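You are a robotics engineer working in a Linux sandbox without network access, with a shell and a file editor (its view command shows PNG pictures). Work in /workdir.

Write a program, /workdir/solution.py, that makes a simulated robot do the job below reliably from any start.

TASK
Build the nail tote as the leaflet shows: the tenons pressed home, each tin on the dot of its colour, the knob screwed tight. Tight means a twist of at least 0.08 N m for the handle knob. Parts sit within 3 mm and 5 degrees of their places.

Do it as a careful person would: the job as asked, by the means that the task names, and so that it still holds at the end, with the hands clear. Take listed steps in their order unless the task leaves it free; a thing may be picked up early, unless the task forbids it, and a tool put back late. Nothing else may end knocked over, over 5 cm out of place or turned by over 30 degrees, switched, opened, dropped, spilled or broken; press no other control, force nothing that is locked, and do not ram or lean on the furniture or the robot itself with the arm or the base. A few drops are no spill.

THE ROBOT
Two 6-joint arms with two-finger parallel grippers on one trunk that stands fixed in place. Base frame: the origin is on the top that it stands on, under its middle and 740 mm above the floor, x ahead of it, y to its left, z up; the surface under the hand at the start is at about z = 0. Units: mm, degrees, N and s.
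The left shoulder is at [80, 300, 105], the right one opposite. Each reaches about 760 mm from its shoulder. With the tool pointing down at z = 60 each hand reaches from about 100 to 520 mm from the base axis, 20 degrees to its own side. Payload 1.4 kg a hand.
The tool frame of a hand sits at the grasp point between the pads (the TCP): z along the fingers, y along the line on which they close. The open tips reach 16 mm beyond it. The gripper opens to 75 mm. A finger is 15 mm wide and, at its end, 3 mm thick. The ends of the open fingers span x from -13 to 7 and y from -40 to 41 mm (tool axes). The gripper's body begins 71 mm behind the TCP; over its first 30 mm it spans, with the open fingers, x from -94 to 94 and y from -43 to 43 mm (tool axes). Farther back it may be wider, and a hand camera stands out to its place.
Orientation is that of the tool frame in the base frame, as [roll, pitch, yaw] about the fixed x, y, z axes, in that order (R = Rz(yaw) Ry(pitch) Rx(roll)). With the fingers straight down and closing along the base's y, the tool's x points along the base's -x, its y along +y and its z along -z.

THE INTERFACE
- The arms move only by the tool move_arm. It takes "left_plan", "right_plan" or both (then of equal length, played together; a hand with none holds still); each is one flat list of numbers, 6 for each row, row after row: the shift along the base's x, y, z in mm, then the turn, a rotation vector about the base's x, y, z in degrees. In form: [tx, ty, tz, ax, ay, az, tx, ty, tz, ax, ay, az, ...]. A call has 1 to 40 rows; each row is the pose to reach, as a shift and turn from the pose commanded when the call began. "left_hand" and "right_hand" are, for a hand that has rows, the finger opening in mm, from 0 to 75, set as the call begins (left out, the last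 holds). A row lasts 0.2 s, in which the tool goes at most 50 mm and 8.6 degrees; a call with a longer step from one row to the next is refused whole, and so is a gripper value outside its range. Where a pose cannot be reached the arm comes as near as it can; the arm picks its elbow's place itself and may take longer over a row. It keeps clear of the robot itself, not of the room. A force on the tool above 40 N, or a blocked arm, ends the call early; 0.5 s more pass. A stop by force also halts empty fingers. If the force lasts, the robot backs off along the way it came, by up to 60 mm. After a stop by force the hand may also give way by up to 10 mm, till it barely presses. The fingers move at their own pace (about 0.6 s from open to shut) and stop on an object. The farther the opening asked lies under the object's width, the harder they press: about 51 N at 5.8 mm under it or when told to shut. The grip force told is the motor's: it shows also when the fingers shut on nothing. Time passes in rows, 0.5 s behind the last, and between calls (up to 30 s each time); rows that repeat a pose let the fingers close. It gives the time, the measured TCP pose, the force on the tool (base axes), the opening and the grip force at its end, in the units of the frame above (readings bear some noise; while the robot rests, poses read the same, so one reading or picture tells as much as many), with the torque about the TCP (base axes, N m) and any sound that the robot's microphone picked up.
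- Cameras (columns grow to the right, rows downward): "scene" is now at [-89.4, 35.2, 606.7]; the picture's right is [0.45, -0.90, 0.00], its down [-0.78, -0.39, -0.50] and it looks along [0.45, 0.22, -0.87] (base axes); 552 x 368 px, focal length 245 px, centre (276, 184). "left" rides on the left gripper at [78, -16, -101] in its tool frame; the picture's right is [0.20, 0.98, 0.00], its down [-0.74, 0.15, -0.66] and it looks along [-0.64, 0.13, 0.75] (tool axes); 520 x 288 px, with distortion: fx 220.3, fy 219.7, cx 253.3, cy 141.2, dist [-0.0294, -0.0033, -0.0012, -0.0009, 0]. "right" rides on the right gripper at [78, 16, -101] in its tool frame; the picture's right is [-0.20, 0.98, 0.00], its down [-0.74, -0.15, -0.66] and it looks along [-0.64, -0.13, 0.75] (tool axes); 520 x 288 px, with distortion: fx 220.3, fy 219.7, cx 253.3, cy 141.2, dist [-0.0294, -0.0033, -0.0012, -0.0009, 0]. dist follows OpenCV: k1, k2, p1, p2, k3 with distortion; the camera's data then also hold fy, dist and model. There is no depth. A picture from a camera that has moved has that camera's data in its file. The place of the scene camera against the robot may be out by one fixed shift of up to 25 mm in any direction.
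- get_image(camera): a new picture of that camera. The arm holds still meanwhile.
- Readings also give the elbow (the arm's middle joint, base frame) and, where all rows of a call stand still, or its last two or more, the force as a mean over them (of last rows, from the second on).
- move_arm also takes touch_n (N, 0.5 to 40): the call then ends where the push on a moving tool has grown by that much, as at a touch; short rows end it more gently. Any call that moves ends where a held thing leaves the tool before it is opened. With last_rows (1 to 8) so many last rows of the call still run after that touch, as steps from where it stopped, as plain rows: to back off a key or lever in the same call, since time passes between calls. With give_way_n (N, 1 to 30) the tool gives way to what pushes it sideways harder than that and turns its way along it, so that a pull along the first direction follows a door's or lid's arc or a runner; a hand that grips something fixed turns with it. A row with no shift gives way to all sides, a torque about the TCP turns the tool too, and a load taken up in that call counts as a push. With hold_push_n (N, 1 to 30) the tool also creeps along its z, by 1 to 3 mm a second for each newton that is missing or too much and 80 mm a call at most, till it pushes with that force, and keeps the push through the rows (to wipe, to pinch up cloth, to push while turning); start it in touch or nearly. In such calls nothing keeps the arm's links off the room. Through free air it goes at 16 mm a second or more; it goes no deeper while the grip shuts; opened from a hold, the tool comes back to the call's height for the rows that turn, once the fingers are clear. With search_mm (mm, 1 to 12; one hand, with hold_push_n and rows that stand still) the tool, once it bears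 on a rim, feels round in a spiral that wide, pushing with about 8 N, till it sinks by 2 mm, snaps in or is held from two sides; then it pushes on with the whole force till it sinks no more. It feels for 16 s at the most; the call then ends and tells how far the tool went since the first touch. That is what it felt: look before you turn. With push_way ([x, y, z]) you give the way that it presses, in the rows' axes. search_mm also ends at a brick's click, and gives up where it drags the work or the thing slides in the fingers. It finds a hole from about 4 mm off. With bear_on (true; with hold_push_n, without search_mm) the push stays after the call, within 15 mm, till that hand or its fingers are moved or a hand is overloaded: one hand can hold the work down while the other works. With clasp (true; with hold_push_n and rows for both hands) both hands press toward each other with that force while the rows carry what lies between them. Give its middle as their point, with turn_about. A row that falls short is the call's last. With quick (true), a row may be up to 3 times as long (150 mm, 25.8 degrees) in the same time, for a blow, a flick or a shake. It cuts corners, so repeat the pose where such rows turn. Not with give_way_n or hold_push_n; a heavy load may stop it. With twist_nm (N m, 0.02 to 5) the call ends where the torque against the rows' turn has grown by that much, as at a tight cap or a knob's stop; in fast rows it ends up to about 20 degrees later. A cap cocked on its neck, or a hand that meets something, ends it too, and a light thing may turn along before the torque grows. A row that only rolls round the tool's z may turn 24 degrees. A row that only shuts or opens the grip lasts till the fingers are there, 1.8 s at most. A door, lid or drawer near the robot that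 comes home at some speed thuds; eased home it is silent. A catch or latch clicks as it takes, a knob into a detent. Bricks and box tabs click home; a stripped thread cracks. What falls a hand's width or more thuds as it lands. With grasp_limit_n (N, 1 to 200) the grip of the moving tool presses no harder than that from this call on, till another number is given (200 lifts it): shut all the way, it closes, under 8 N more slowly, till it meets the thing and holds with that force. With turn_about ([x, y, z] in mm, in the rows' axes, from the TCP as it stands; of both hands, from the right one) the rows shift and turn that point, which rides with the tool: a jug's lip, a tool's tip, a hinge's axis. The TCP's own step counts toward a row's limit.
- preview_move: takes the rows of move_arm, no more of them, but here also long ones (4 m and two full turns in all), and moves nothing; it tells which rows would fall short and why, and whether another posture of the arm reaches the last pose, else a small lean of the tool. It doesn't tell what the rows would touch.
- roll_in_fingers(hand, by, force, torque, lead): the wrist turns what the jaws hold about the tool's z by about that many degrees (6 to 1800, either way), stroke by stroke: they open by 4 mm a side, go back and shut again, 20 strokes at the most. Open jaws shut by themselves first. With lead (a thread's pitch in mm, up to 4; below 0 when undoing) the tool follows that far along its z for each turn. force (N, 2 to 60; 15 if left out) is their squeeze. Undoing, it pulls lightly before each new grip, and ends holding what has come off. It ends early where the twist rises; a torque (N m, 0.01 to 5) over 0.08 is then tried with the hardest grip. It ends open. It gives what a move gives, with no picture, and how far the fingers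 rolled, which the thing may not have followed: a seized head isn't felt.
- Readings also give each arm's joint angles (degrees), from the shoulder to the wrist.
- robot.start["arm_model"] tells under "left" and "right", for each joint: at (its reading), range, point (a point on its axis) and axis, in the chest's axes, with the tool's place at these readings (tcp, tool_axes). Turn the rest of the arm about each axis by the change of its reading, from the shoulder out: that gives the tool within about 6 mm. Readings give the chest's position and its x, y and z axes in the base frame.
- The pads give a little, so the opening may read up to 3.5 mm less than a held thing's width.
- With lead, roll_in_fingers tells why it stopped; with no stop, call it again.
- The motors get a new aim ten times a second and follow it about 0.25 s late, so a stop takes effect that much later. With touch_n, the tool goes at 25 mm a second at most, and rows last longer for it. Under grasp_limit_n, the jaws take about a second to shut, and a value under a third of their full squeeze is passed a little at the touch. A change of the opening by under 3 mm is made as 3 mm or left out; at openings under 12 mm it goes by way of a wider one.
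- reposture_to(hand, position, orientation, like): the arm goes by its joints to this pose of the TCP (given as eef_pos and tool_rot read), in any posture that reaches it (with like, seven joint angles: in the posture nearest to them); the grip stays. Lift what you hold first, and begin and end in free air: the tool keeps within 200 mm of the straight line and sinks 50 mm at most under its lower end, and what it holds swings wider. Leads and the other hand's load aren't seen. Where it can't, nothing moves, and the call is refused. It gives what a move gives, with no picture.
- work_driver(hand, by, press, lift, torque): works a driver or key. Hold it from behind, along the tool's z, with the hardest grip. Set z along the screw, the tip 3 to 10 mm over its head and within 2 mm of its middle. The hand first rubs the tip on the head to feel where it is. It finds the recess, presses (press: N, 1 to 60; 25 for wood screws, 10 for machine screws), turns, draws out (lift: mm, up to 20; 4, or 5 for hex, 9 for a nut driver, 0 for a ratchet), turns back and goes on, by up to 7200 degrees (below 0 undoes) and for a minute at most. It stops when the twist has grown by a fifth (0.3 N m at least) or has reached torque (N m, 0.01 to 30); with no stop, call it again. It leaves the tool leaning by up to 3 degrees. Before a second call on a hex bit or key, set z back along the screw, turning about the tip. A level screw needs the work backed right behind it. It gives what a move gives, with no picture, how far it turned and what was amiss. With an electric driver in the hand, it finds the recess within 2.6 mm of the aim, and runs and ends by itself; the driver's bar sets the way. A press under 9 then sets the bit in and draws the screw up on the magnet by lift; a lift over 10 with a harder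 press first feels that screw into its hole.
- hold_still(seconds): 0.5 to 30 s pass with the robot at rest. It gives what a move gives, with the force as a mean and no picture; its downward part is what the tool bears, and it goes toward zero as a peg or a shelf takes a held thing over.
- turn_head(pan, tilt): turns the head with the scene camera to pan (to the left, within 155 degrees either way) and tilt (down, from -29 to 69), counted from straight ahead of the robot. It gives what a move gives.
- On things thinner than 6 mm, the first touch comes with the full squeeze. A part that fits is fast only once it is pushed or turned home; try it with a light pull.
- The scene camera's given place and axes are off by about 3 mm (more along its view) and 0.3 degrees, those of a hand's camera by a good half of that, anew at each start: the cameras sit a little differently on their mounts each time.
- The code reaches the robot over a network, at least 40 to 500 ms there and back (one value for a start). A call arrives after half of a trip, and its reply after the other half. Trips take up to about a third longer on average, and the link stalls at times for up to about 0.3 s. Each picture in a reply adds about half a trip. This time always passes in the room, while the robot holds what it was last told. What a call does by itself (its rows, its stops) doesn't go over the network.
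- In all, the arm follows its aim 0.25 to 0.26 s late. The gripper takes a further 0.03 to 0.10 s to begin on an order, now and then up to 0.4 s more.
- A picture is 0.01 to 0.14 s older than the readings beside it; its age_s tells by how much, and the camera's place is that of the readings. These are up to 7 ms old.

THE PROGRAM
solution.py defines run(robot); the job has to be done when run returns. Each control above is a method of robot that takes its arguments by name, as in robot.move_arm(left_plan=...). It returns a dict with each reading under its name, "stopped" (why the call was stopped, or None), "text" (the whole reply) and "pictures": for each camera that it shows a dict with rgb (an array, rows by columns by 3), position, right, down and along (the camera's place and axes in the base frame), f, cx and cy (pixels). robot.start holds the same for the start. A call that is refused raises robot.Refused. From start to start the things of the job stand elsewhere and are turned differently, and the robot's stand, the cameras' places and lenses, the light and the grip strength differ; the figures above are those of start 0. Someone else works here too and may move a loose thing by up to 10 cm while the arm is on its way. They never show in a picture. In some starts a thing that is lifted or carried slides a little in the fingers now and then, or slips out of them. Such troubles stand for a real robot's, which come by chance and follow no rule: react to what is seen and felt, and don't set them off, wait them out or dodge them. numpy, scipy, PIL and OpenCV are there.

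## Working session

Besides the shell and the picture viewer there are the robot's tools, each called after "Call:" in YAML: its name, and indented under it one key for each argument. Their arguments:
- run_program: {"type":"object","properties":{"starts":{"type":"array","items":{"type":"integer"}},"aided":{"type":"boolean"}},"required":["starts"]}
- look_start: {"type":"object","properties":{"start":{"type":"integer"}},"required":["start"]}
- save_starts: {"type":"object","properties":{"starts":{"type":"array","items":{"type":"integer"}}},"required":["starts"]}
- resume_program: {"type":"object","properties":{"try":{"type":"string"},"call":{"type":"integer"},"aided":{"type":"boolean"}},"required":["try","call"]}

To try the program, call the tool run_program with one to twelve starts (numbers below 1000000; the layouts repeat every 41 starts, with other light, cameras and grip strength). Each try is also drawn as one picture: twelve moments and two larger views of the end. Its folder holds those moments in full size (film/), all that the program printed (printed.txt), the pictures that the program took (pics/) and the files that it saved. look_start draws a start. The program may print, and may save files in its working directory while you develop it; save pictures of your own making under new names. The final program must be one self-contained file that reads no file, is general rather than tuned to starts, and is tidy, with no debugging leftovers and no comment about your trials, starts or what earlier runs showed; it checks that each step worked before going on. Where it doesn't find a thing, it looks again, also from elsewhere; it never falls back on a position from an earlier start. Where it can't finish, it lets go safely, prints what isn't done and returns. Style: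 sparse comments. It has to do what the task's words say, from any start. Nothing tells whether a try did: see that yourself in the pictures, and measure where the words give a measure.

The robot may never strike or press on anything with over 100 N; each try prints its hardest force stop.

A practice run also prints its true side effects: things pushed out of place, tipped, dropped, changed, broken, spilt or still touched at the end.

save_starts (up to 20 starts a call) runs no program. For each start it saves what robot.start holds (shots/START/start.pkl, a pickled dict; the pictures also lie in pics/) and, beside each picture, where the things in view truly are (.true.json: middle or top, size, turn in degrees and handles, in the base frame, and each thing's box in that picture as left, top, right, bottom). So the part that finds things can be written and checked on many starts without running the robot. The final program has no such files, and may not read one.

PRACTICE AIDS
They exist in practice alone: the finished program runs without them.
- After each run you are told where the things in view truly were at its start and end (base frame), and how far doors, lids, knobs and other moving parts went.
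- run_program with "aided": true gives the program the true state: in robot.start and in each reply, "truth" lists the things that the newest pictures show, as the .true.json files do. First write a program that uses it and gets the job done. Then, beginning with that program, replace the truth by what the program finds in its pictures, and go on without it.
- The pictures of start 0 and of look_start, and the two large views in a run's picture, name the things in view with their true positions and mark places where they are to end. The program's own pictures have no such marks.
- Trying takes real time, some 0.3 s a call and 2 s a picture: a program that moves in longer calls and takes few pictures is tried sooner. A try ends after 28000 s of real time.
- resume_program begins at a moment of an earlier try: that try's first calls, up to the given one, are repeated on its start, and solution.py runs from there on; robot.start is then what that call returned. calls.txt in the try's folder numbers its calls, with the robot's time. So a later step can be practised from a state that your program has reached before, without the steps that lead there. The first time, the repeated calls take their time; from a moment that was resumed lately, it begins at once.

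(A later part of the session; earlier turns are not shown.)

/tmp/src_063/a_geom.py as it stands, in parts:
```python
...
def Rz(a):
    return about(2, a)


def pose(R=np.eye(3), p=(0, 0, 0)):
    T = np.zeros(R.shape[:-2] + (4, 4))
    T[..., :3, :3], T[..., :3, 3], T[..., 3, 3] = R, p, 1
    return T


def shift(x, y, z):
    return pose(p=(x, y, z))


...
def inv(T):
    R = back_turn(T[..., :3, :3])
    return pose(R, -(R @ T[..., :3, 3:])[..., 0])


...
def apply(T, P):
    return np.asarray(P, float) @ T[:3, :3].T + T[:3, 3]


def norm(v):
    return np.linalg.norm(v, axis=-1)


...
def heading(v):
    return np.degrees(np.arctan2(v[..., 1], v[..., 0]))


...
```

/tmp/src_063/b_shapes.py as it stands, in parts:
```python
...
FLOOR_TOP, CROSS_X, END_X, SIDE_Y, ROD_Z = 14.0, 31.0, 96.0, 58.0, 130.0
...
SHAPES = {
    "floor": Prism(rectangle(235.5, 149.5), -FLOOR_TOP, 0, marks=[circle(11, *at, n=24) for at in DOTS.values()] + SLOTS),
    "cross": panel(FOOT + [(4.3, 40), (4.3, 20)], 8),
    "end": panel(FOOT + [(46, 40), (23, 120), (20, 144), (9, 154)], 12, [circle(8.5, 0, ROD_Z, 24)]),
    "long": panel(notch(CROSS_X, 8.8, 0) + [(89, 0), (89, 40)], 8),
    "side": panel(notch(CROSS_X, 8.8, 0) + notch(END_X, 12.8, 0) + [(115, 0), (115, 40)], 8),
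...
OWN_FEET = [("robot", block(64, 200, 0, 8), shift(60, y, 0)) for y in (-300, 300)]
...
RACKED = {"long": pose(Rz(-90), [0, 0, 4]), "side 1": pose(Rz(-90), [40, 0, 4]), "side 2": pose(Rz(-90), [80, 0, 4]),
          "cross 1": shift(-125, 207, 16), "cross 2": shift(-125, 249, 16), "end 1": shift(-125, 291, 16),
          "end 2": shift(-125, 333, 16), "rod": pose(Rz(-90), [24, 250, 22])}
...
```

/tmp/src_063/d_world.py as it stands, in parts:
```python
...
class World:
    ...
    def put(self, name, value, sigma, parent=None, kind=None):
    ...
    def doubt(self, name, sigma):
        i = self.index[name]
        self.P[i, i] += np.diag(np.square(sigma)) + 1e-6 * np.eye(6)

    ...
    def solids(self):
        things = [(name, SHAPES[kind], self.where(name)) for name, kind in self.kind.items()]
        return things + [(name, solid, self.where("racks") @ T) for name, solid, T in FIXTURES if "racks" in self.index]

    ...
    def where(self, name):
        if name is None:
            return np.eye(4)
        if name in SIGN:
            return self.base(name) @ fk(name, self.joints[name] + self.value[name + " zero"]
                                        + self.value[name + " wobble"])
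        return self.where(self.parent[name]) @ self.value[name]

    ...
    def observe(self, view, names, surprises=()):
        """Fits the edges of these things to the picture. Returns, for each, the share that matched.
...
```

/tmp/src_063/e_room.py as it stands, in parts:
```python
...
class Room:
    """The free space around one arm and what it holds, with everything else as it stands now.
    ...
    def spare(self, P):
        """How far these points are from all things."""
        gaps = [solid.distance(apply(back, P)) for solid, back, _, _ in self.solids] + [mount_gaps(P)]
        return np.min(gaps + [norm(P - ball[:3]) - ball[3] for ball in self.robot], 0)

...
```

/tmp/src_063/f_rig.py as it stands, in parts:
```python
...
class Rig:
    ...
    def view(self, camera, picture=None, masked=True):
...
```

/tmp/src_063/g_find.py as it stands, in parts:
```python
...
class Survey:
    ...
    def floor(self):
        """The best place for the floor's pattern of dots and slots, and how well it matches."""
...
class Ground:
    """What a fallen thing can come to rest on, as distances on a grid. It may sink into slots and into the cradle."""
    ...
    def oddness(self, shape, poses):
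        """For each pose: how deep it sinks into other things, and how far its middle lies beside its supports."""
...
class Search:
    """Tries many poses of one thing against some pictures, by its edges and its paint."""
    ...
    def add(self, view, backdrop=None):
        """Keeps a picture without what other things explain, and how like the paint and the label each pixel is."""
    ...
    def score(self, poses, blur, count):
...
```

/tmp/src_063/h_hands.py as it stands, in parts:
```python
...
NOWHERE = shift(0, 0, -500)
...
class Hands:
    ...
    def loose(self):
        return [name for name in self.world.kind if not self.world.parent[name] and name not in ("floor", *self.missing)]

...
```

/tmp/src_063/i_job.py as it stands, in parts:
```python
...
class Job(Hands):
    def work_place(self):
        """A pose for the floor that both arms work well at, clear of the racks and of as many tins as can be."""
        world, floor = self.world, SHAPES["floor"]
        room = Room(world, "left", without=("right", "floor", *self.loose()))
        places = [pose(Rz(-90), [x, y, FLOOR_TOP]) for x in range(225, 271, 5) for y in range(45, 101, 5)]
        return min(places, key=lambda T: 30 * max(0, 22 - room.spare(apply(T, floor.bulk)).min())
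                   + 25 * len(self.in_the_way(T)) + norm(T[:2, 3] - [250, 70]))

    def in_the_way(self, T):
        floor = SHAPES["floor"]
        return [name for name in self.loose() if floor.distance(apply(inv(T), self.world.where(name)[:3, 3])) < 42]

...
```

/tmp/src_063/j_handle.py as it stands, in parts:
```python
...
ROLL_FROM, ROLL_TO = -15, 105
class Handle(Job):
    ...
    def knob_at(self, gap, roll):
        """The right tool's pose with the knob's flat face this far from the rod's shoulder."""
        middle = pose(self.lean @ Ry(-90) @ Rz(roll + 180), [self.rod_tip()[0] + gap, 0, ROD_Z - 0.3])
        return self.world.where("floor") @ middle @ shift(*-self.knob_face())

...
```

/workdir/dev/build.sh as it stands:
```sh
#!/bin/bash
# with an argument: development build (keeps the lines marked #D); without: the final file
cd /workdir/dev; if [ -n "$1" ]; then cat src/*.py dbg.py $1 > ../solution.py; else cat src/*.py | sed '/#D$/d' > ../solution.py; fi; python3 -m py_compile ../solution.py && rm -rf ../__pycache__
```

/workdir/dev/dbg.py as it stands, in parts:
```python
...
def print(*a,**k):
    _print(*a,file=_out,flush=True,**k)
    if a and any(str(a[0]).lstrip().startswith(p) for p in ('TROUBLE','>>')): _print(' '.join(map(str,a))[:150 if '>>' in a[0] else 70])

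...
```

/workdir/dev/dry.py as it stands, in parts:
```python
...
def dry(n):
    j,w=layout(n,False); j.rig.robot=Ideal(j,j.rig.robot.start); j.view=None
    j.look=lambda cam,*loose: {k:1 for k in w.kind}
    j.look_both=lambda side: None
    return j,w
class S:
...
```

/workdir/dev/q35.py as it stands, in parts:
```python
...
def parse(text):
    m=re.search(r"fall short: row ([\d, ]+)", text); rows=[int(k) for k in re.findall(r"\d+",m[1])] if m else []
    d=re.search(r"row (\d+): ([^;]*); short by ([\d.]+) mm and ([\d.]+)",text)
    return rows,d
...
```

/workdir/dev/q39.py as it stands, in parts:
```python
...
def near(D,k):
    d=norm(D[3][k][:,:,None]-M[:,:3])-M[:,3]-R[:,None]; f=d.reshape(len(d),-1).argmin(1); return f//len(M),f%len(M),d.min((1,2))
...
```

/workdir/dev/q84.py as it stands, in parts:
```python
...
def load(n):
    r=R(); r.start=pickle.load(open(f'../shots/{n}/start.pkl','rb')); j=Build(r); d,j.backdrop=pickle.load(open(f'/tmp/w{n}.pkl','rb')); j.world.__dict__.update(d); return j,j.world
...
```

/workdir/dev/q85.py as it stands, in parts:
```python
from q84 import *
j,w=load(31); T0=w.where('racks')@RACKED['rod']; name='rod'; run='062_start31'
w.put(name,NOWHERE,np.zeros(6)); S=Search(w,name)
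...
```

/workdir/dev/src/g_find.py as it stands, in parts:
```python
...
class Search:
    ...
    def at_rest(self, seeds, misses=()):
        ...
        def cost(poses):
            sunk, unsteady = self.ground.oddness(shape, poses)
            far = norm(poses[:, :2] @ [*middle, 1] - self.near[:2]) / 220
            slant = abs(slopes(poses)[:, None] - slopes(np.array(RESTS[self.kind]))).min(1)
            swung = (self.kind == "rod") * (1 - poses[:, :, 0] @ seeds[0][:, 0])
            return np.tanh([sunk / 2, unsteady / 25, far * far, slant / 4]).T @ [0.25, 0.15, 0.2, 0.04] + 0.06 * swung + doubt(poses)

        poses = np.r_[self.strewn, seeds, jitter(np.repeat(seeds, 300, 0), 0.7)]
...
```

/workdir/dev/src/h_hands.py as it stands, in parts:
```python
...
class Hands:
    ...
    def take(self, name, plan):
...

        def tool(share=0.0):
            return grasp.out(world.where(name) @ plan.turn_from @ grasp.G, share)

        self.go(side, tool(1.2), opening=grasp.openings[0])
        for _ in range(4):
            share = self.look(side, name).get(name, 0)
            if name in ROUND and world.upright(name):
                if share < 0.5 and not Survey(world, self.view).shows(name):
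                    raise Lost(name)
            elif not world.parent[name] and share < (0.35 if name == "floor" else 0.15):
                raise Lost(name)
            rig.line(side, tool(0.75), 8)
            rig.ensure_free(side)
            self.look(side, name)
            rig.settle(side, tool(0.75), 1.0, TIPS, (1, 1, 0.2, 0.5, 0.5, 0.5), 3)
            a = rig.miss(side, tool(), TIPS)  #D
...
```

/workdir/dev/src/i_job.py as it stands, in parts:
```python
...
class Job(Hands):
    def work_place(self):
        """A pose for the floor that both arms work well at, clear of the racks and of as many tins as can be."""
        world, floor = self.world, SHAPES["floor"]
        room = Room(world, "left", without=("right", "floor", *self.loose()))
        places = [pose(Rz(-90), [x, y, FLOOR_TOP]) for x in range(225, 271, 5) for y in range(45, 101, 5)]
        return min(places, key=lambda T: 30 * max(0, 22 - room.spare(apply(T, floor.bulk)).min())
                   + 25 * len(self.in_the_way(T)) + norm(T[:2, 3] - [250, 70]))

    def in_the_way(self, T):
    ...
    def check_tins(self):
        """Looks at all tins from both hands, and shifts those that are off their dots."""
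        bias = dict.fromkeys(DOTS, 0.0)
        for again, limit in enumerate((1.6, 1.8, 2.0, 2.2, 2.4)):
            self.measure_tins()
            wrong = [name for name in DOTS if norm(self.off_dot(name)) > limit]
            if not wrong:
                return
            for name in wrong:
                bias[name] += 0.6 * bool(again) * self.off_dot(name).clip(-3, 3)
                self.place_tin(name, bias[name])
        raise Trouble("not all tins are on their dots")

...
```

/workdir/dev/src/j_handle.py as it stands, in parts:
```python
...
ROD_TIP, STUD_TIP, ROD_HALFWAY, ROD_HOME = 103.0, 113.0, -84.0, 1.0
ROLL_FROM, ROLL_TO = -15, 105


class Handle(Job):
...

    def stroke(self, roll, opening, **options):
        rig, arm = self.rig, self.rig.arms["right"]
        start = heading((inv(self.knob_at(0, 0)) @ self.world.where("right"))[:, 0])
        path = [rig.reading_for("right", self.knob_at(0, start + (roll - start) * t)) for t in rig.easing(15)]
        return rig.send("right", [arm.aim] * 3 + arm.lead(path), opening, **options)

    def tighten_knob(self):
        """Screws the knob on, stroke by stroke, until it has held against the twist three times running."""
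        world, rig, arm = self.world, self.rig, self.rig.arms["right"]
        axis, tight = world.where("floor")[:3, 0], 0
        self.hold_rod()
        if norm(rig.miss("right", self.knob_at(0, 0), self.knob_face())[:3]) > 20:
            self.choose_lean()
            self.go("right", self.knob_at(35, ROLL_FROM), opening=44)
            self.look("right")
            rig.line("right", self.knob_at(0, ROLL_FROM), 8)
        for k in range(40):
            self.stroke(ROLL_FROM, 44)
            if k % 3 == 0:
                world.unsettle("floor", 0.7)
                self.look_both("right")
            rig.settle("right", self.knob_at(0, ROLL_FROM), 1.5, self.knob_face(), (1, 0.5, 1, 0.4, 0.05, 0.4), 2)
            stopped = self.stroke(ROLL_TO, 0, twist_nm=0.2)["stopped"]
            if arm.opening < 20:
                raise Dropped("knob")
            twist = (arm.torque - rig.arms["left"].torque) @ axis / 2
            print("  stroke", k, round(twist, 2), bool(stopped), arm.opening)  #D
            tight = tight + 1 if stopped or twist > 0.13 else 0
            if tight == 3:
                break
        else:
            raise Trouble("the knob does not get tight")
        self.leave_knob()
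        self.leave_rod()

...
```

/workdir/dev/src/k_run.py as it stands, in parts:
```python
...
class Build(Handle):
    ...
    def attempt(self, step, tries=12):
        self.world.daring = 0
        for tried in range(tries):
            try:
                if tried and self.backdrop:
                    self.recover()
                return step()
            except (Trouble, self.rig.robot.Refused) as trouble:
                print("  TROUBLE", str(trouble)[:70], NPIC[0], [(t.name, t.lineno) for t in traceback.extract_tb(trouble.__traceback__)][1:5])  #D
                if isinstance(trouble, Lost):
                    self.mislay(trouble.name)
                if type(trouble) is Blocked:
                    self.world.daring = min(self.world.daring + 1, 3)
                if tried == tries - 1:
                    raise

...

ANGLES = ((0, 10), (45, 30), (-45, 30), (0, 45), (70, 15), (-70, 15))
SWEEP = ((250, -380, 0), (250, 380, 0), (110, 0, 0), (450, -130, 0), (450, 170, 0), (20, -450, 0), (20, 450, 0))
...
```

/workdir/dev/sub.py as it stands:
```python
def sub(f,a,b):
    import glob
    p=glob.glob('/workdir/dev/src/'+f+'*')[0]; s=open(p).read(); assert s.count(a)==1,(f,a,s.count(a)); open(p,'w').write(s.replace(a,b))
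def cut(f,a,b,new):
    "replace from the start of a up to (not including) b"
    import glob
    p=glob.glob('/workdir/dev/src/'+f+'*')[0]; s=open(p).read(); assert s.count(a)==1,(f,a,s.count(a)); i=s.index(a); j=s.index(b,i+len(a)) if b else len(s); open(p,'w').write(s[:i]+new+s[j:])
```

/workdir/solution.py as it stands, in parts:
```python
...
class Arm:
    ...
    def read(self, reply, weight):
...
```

```bash
cd /workdir/dev; cat > _e.py <<'E'
from sub import *
sub('h_','if share < 0.5 and not Survey','if share < 0.2 and not Survey')
sub('i_','''        places = [pose(Rz(-90), [x, y, FLOOR_TOP]) for x in range(225, 271, 5) for y in range(45, 101, 5)]
        return min(places, key=lambda T: 30 * max(0, 22 - room.spare(apply(T, floor.bulk)).min())
                   + 25 * len(self.in_the_way(T)) + norm(T[:2, 3] - [250, 70]))
''','''
        def cost(T):
            crowded = np.maximum(np.array([22, 11]) - room.spare(apply(T, floor.bulk)).min(), 0) @ [30, 60]
            return crowded + 40 * max(0, 225 - T[0, 3]) + 25 * len(self.in_the_way(T)) + norm(T[:2, 3] - [250, 70])

        return min((pose(Rz(-90), [x, y, FLOOR_TOP]) for x in range(195, 271, 5) for y in range(45, 101, 5)), key=cost)
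''')
sub('i_','0.6 * bool(again)','0.4 * bool(again)')
sub('j_','''ROLL_FROM, ROLL_TO = -15, 105
''','''ROLL_FROM, ROLL_TO, THREAD_TURN = -15, 105, 1850
''')
sub('j_','''    def stroke(self, roll, opening, **options):
        rig, arm = self.rig, self.rig.arms["right"]
        start = heading((inv(self.knob_at(0, 0)) @ self.world.where("right"))[:, 0])
''','''    def roll_now(self):
        return heading((inv(self.knob_at(0, 0)) @ self.world.where("right"))[:, 0])

    def stroke(self, roll, opening, **options):
        rig, arm, start = self.rig, self.rig.arms["right"], self.roll_now()
''')
sub('j_','''"""Screws the knob on, stroke by stroke, until it has held against the twist three times running."""''',
'''"""Screws the knob on, stroke by stroke, until it has held against the twist several times running.

        The wrist's friction can stop a stroke too, so late stops count for little, and more are asked for on a short way.
        """''')
sub('j_','axis, tight = world.where("floor")[:3, 0], 0','axis, held, turned = world.where("floor")[:3, 0], 0.0, 0.0')
sub('j_','''            stopped = self.stroke(ROLL_TO''','''            start = self.roll_now()
            stopped = self.stroke(ROLL_TO''')
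sub('j_','''            twist = (arm.torque - rig.arms["left"].torque) @ axis / 2
            print("  stroke", k, round(twist, 2), bool(stopped), arm.opening)  #D
            tight = tight + 1 if stopped or twist > 0.13 else 0
            if tight == 3:
''','''            rolled, twist = self.roll_now() - start, (arm.torque - rig.arms["left"].torque) @ axis / 2
            turned += rolled
            held = held + 1 if twist > 0.13 or stopped and rolled < 45 else (held + 0.4) * bool(stopped)
            print("  stroke", k, round(twist, 2), bool(stopped), arm.opening, round(rolled), round(turned), held)  #D
            if held > (2.2 if turned > THREAD_TURN else 4.5):
''')
sub('k_','if tried == tries - 1:','if tried == tries - 1 or self.rig.reply["clock"] > PATIENCE:')
sub('k_','''ANGLES = ((0''','''PATIENCE = 4500
ANGLES = ((0''')
E
python3 _e.py; cat > q93.py <<'E'
from q84 import *
j,w=load(31); name='rod'; run='062_start31'; T0=w.where('racks')@RACKED['rod']; w.put(name,NOWHERE,np.zeros(6)); S=Search(w,name)
F=pose(Rz(-88.3),[0,0,0]); m=S.shape.corners.mean(0); F[:3,3]=np.array([420,308,10])-F[:3,:3]@m
for i,k in enumerate([696,698,701,705,708,712,716]):
    v=view(j,run,k,75); w.observe(v,[m for m in w.kind if m!=name and (w.parent[m] or m=='floor')]); S.add(v,j.backdrop if v.camera=='scene' else None)
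    if i==0: S.ground=Ground([e for e in w.solids()+OWN_FEET if e[0]!=name])
    out=[]
    for T in (T0,F):
        P=np.array([shift(*d)@T for d in np.random.default_rng(0).normal(size=(150,3))*[1.5,3,1]]); s=S.score(P,1.0,200); sunk,uns=S.ground.oddness(S.shape,P); c=.25*np.tanh(sunk/2)+.15*np.tanh(uns/25); b=(s-c).argmax(); out.append('%.3f-%.3f'%(s[b],c[b]))
    print(k,v.camera,*out,flush=True)
E
(OMP_NUM_THREADS=1 timeout 200 python3 q93.py &  OMP_NUM_THREADS=1 timeout 200 python3 dry.py 2 9; wait)
```

```text
696 scene 0.329-0.000 0.334-0.000
698 left 0.379-0.000 0.386-0.000
701 right 0.357-0.000 0.365-0.000
705 left 0.343-0.000 0.348-0.000
708 right 0.338-0.000 0.350-0.000
712 left 0.337-0.000 0.331-0.000
716 right 0.325-0.000 0.325-0.000
2 t=962 cpu 22 picks 21 previews 86
9 t=1000 cpu 20 picks 21 previews 38
```

```bash
cd /workdir/dev; cat > _e.py <<'E'
from sub import *
sub('g_','''            far = norm(poses[:, :2] @ [*middle, 1] - self.near[:2]) / 220
''','''            far = norm(poses[:, :2] @ [*middle, 1] - self.near[:2])
''')
sub('g_','''            return np.tanh([sunk / 2, unsteady / 25, far * far, slant / 4]).T @ [0.25, 0.15, 0.2, 0.04] + 0.06 * swung + doubt(poses)
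''','''            odd = np.tanh([sunk / 2, unsteady / 25, (far / 220) ** 2, slant / 4]).T @ [0.25, 0.15, 0.2, 0.04]
            return odd + 0.06 * swung - 0.03 * np.exp(-(far / 12) ** 2) + doubt(poses)
''')
E
python3 _e.py; cat > q94.py <<'E'
from mc import *
# work place for near racks under camera shifts
for n in (2,0,3,9):
  for dx in (0,-10,-17,-25,15):
    j,w=dry(n)
    for k in list(w.value):
        if k in ('racks',) or (k in w.kind and not w.parent[k]) or k.endswith('base'): w.value[k]=shift(dx,0,0)@w.value[k]
    T=j.work_place(); room=Room(w,'left',without=('right','floor',*j.loose())); print(n,dx,w.value['racks'][0,3],T[:2,3],room.spare(apply(T,SHAPES['floor'].bulk)).min().round(1),end=' | ')
  print()
E
(OMP_NUM_THREADS=1 timeout 100 python3 q94.py &  OMP_NUM_THREADS=1 timeout 170 python3 q84.py 31; wait)
```

```text
2 0 335.0 [225.  70.] 14.0 | 2 -10 325.0 [215.  70.] 14.0 | 2 -17 318.0 [210.  70.] 12.0 | 2 -25 310.0 [200.  70.] 14.0 | 2 15 350.0 [230.  70.] 23.4 | 
0 0 335.0 [225.  70.] 14.0 | 0 -10 325.0 [215.  70.] 14.0 | 0 -17 318.0 [210.  70.] 12.0 | 0 -25 310.0 [200.  70.] 14.0 | 0 15 350.0 [230.  70.] 23.4 | 
3 0 385.0 [260.  70.] 27.4 | 3 -10 375.0 [250.  70.] 27.4 | 3 -17 368.0 [245.  70.] 25.8 | 3 -25 360.0 [240.  70.] 23.4 | 3 15 400.0 [265.  70.] 35.4 | 
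9 0 435.0 [250.  70.] 75.4 | 9 -10 425.0 [250.  70.] 67.4 | 9 -17 418.0 [250.  70.] 61.8 | 9 -25 410.0 [250.  70.] 55.4 | 9 15 450.0 [260.  70.] 79.4 | 
[410.68 291.25  21.79  -0.04  -0.04 -90.17]
696 0.39 share 0.42 [412. 281.  25.] [-0.06 -1.   -0.03] [0.35 0.32] 12s
698 0.44 share 0.00 [406. 295.  32.] [-0.01 -1.   -0.03] [0.43 0.34] 19s
701 0.40 share 0.00 [412. 281.  22.] [ 0.02 -1.   -0.03] [0.36 0.32] 29s
705 0.38 share 0.33 [412. 281.  21.] [ 0.02 -1.   -0.02] [0.34 0.28] 36s
708 0.39 share 0.00 [412. 281.  21.] [ 0.02 -1.   -0.02] [0.35 0.28] 45s
```

```bash
cd /workdir/dev; cat > _e.py <<'E'
from sub import *
sub('g_','''            far = norm(poses[:, :2] @ [*middle, 1] - self.near[:2])
''','''            far, aside = (norm(poses[:, :2] @ [*middle, 1] - P[:2]) for P in (self.near, apply(seeds[0], middle)))
''')
sub('g_','np.exp(-(far / 12) ** 2)','np.exp(-(aside / 12) ** 2)')
E
python3 _e.py; (OMP_NUM_THREADS=1 timeout 120 python3 mc.py "[0,2,33,35]" &  OMP_NUM_THREADS=1 timeout 110 python3 q84.py 31; wait); ./build.sh; grep -n "NPIC\|traceback\|report(\|#D" ../solution.py; awk 'length>135' ../solution.py | wc -l; wc -l ../solution.py; head -30 ../solution.py
```

```text
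[410.68 291.25  21.79  -0.04  -0.04 -90.17]
696 0.40 share 0.50 [411. 297.  30.] [ 0.01 -1.   -0.03] [0.37 0.32] 12s
0 0 ok t=906 [228.  64. -90.] ['[0. 0. 0.] 8.0'] 0
698 0.46 share 0.00 [407. 295.  32.] [-0.01 -1.   -0.03] [0.43 0.35] 20s
2 2 ok t=956 [234.  64. -92.] ['[0. 0. 0.] 8.0'] 0
33 0 ok t=891 [222.  66. -90.] ['[0. 0. 0.] 8.0'] 0
701 0.41 share 0.00 [408. 294.  32.] [ 0.   -1.   -0.03] [0.38 0.31] 30s
35 2 ok t=1026 [237.  70. -92.] ['[0. 0. 0.] 8.0'] 0
705 0.39 share 0.32 [413. 289.  20.] [ 0.01 -1.   -0.02] [0.35 0.31] 39s
0
2889 ../solution.py
"""Builds the nail tote: floor, cross dividers, ends, long divider, sides, tins, rod, knob.

Lengths are in mm, angles in degrees, poses are 4 x 4 matrices in the base frame.
"""
import contextlib
import copy
import functools
import itertools
import re

import cv2
import numpy as np


# ---------------------------------------------------------------- geometry

UP = np.array([0.0, 0.0, 1.0])


def rotv(v):
    return cv2.Rodrigues(np.radians(np.asarray(v, float)))[0]


def vrot(R):
    v = np.array([R[2, 1] - R[1, 2], R[0, 2] - R[2, 0], R[1, 0] - R[0, 1]]) / 2
    s, c = np.linalg.norm(v), (np.trace(R) - 1) / 2
    if s < 1e-6:
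        return np.degrees(v if c > 0 else cv2.Rodrigues(R)[0].ravel())
    return np.degrees(v * np.arctan2(s, c) / s)
```

```bash
cd /workdir/dev; cp ../solution.py /tmp/final_v2.py; rm -rf /tmp/src_v2; cp -r src /tmp/src_v2; python3 - <<'E'
import ast,sys,builtins,re
s=open('/workdir/solution.py').read(); t=ast.parse(s)
defs=[n.name for n in ast.walk(t) if isinstance(n,(ast.FunctionDef,ast.ClassDef))]+[x.id for n in t.body if isinstance(n,ast.Assign) for tg in n.targets for x in ast.walk(tg) if isinstance(x,ast.Name)]
print([d for d in set(defs) if len(re.findall(r'\b'+d+r'\b',s))<2 and not d.startswith('__')])
import importlib.util; sp=importlib.util.spec_from_file_location('s','/workdir/solution.py'); m=importlib.util.module_from_spec(sp); sys.dont_write_bytecode=True; sp.loader.exec_module(m)
import dis,types
def walk(c):
    for i in dis.get_instructions(c):
        if i.opname=='LOAD_GLOBAL' and i.argval not in m.__dict__ and not hasattr(builtins,i.argval): print('undefined',i.argval,c.co_name)
    for k in c.co_consts:
        if isinstance(k,types.CodeType): walk(k)
walk(compile(s,'s','exec'))
E
grep -n "print" ../solution.py; pgrep -a python | head
```

```text
[]
1617:        """How much dark print shows where a tin has its line of text; only that tells the white one's ends apart."""
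2888:        print(f"Stopped: {trouble}. Not done:", ", ".join(label for label, _ in steps))
```

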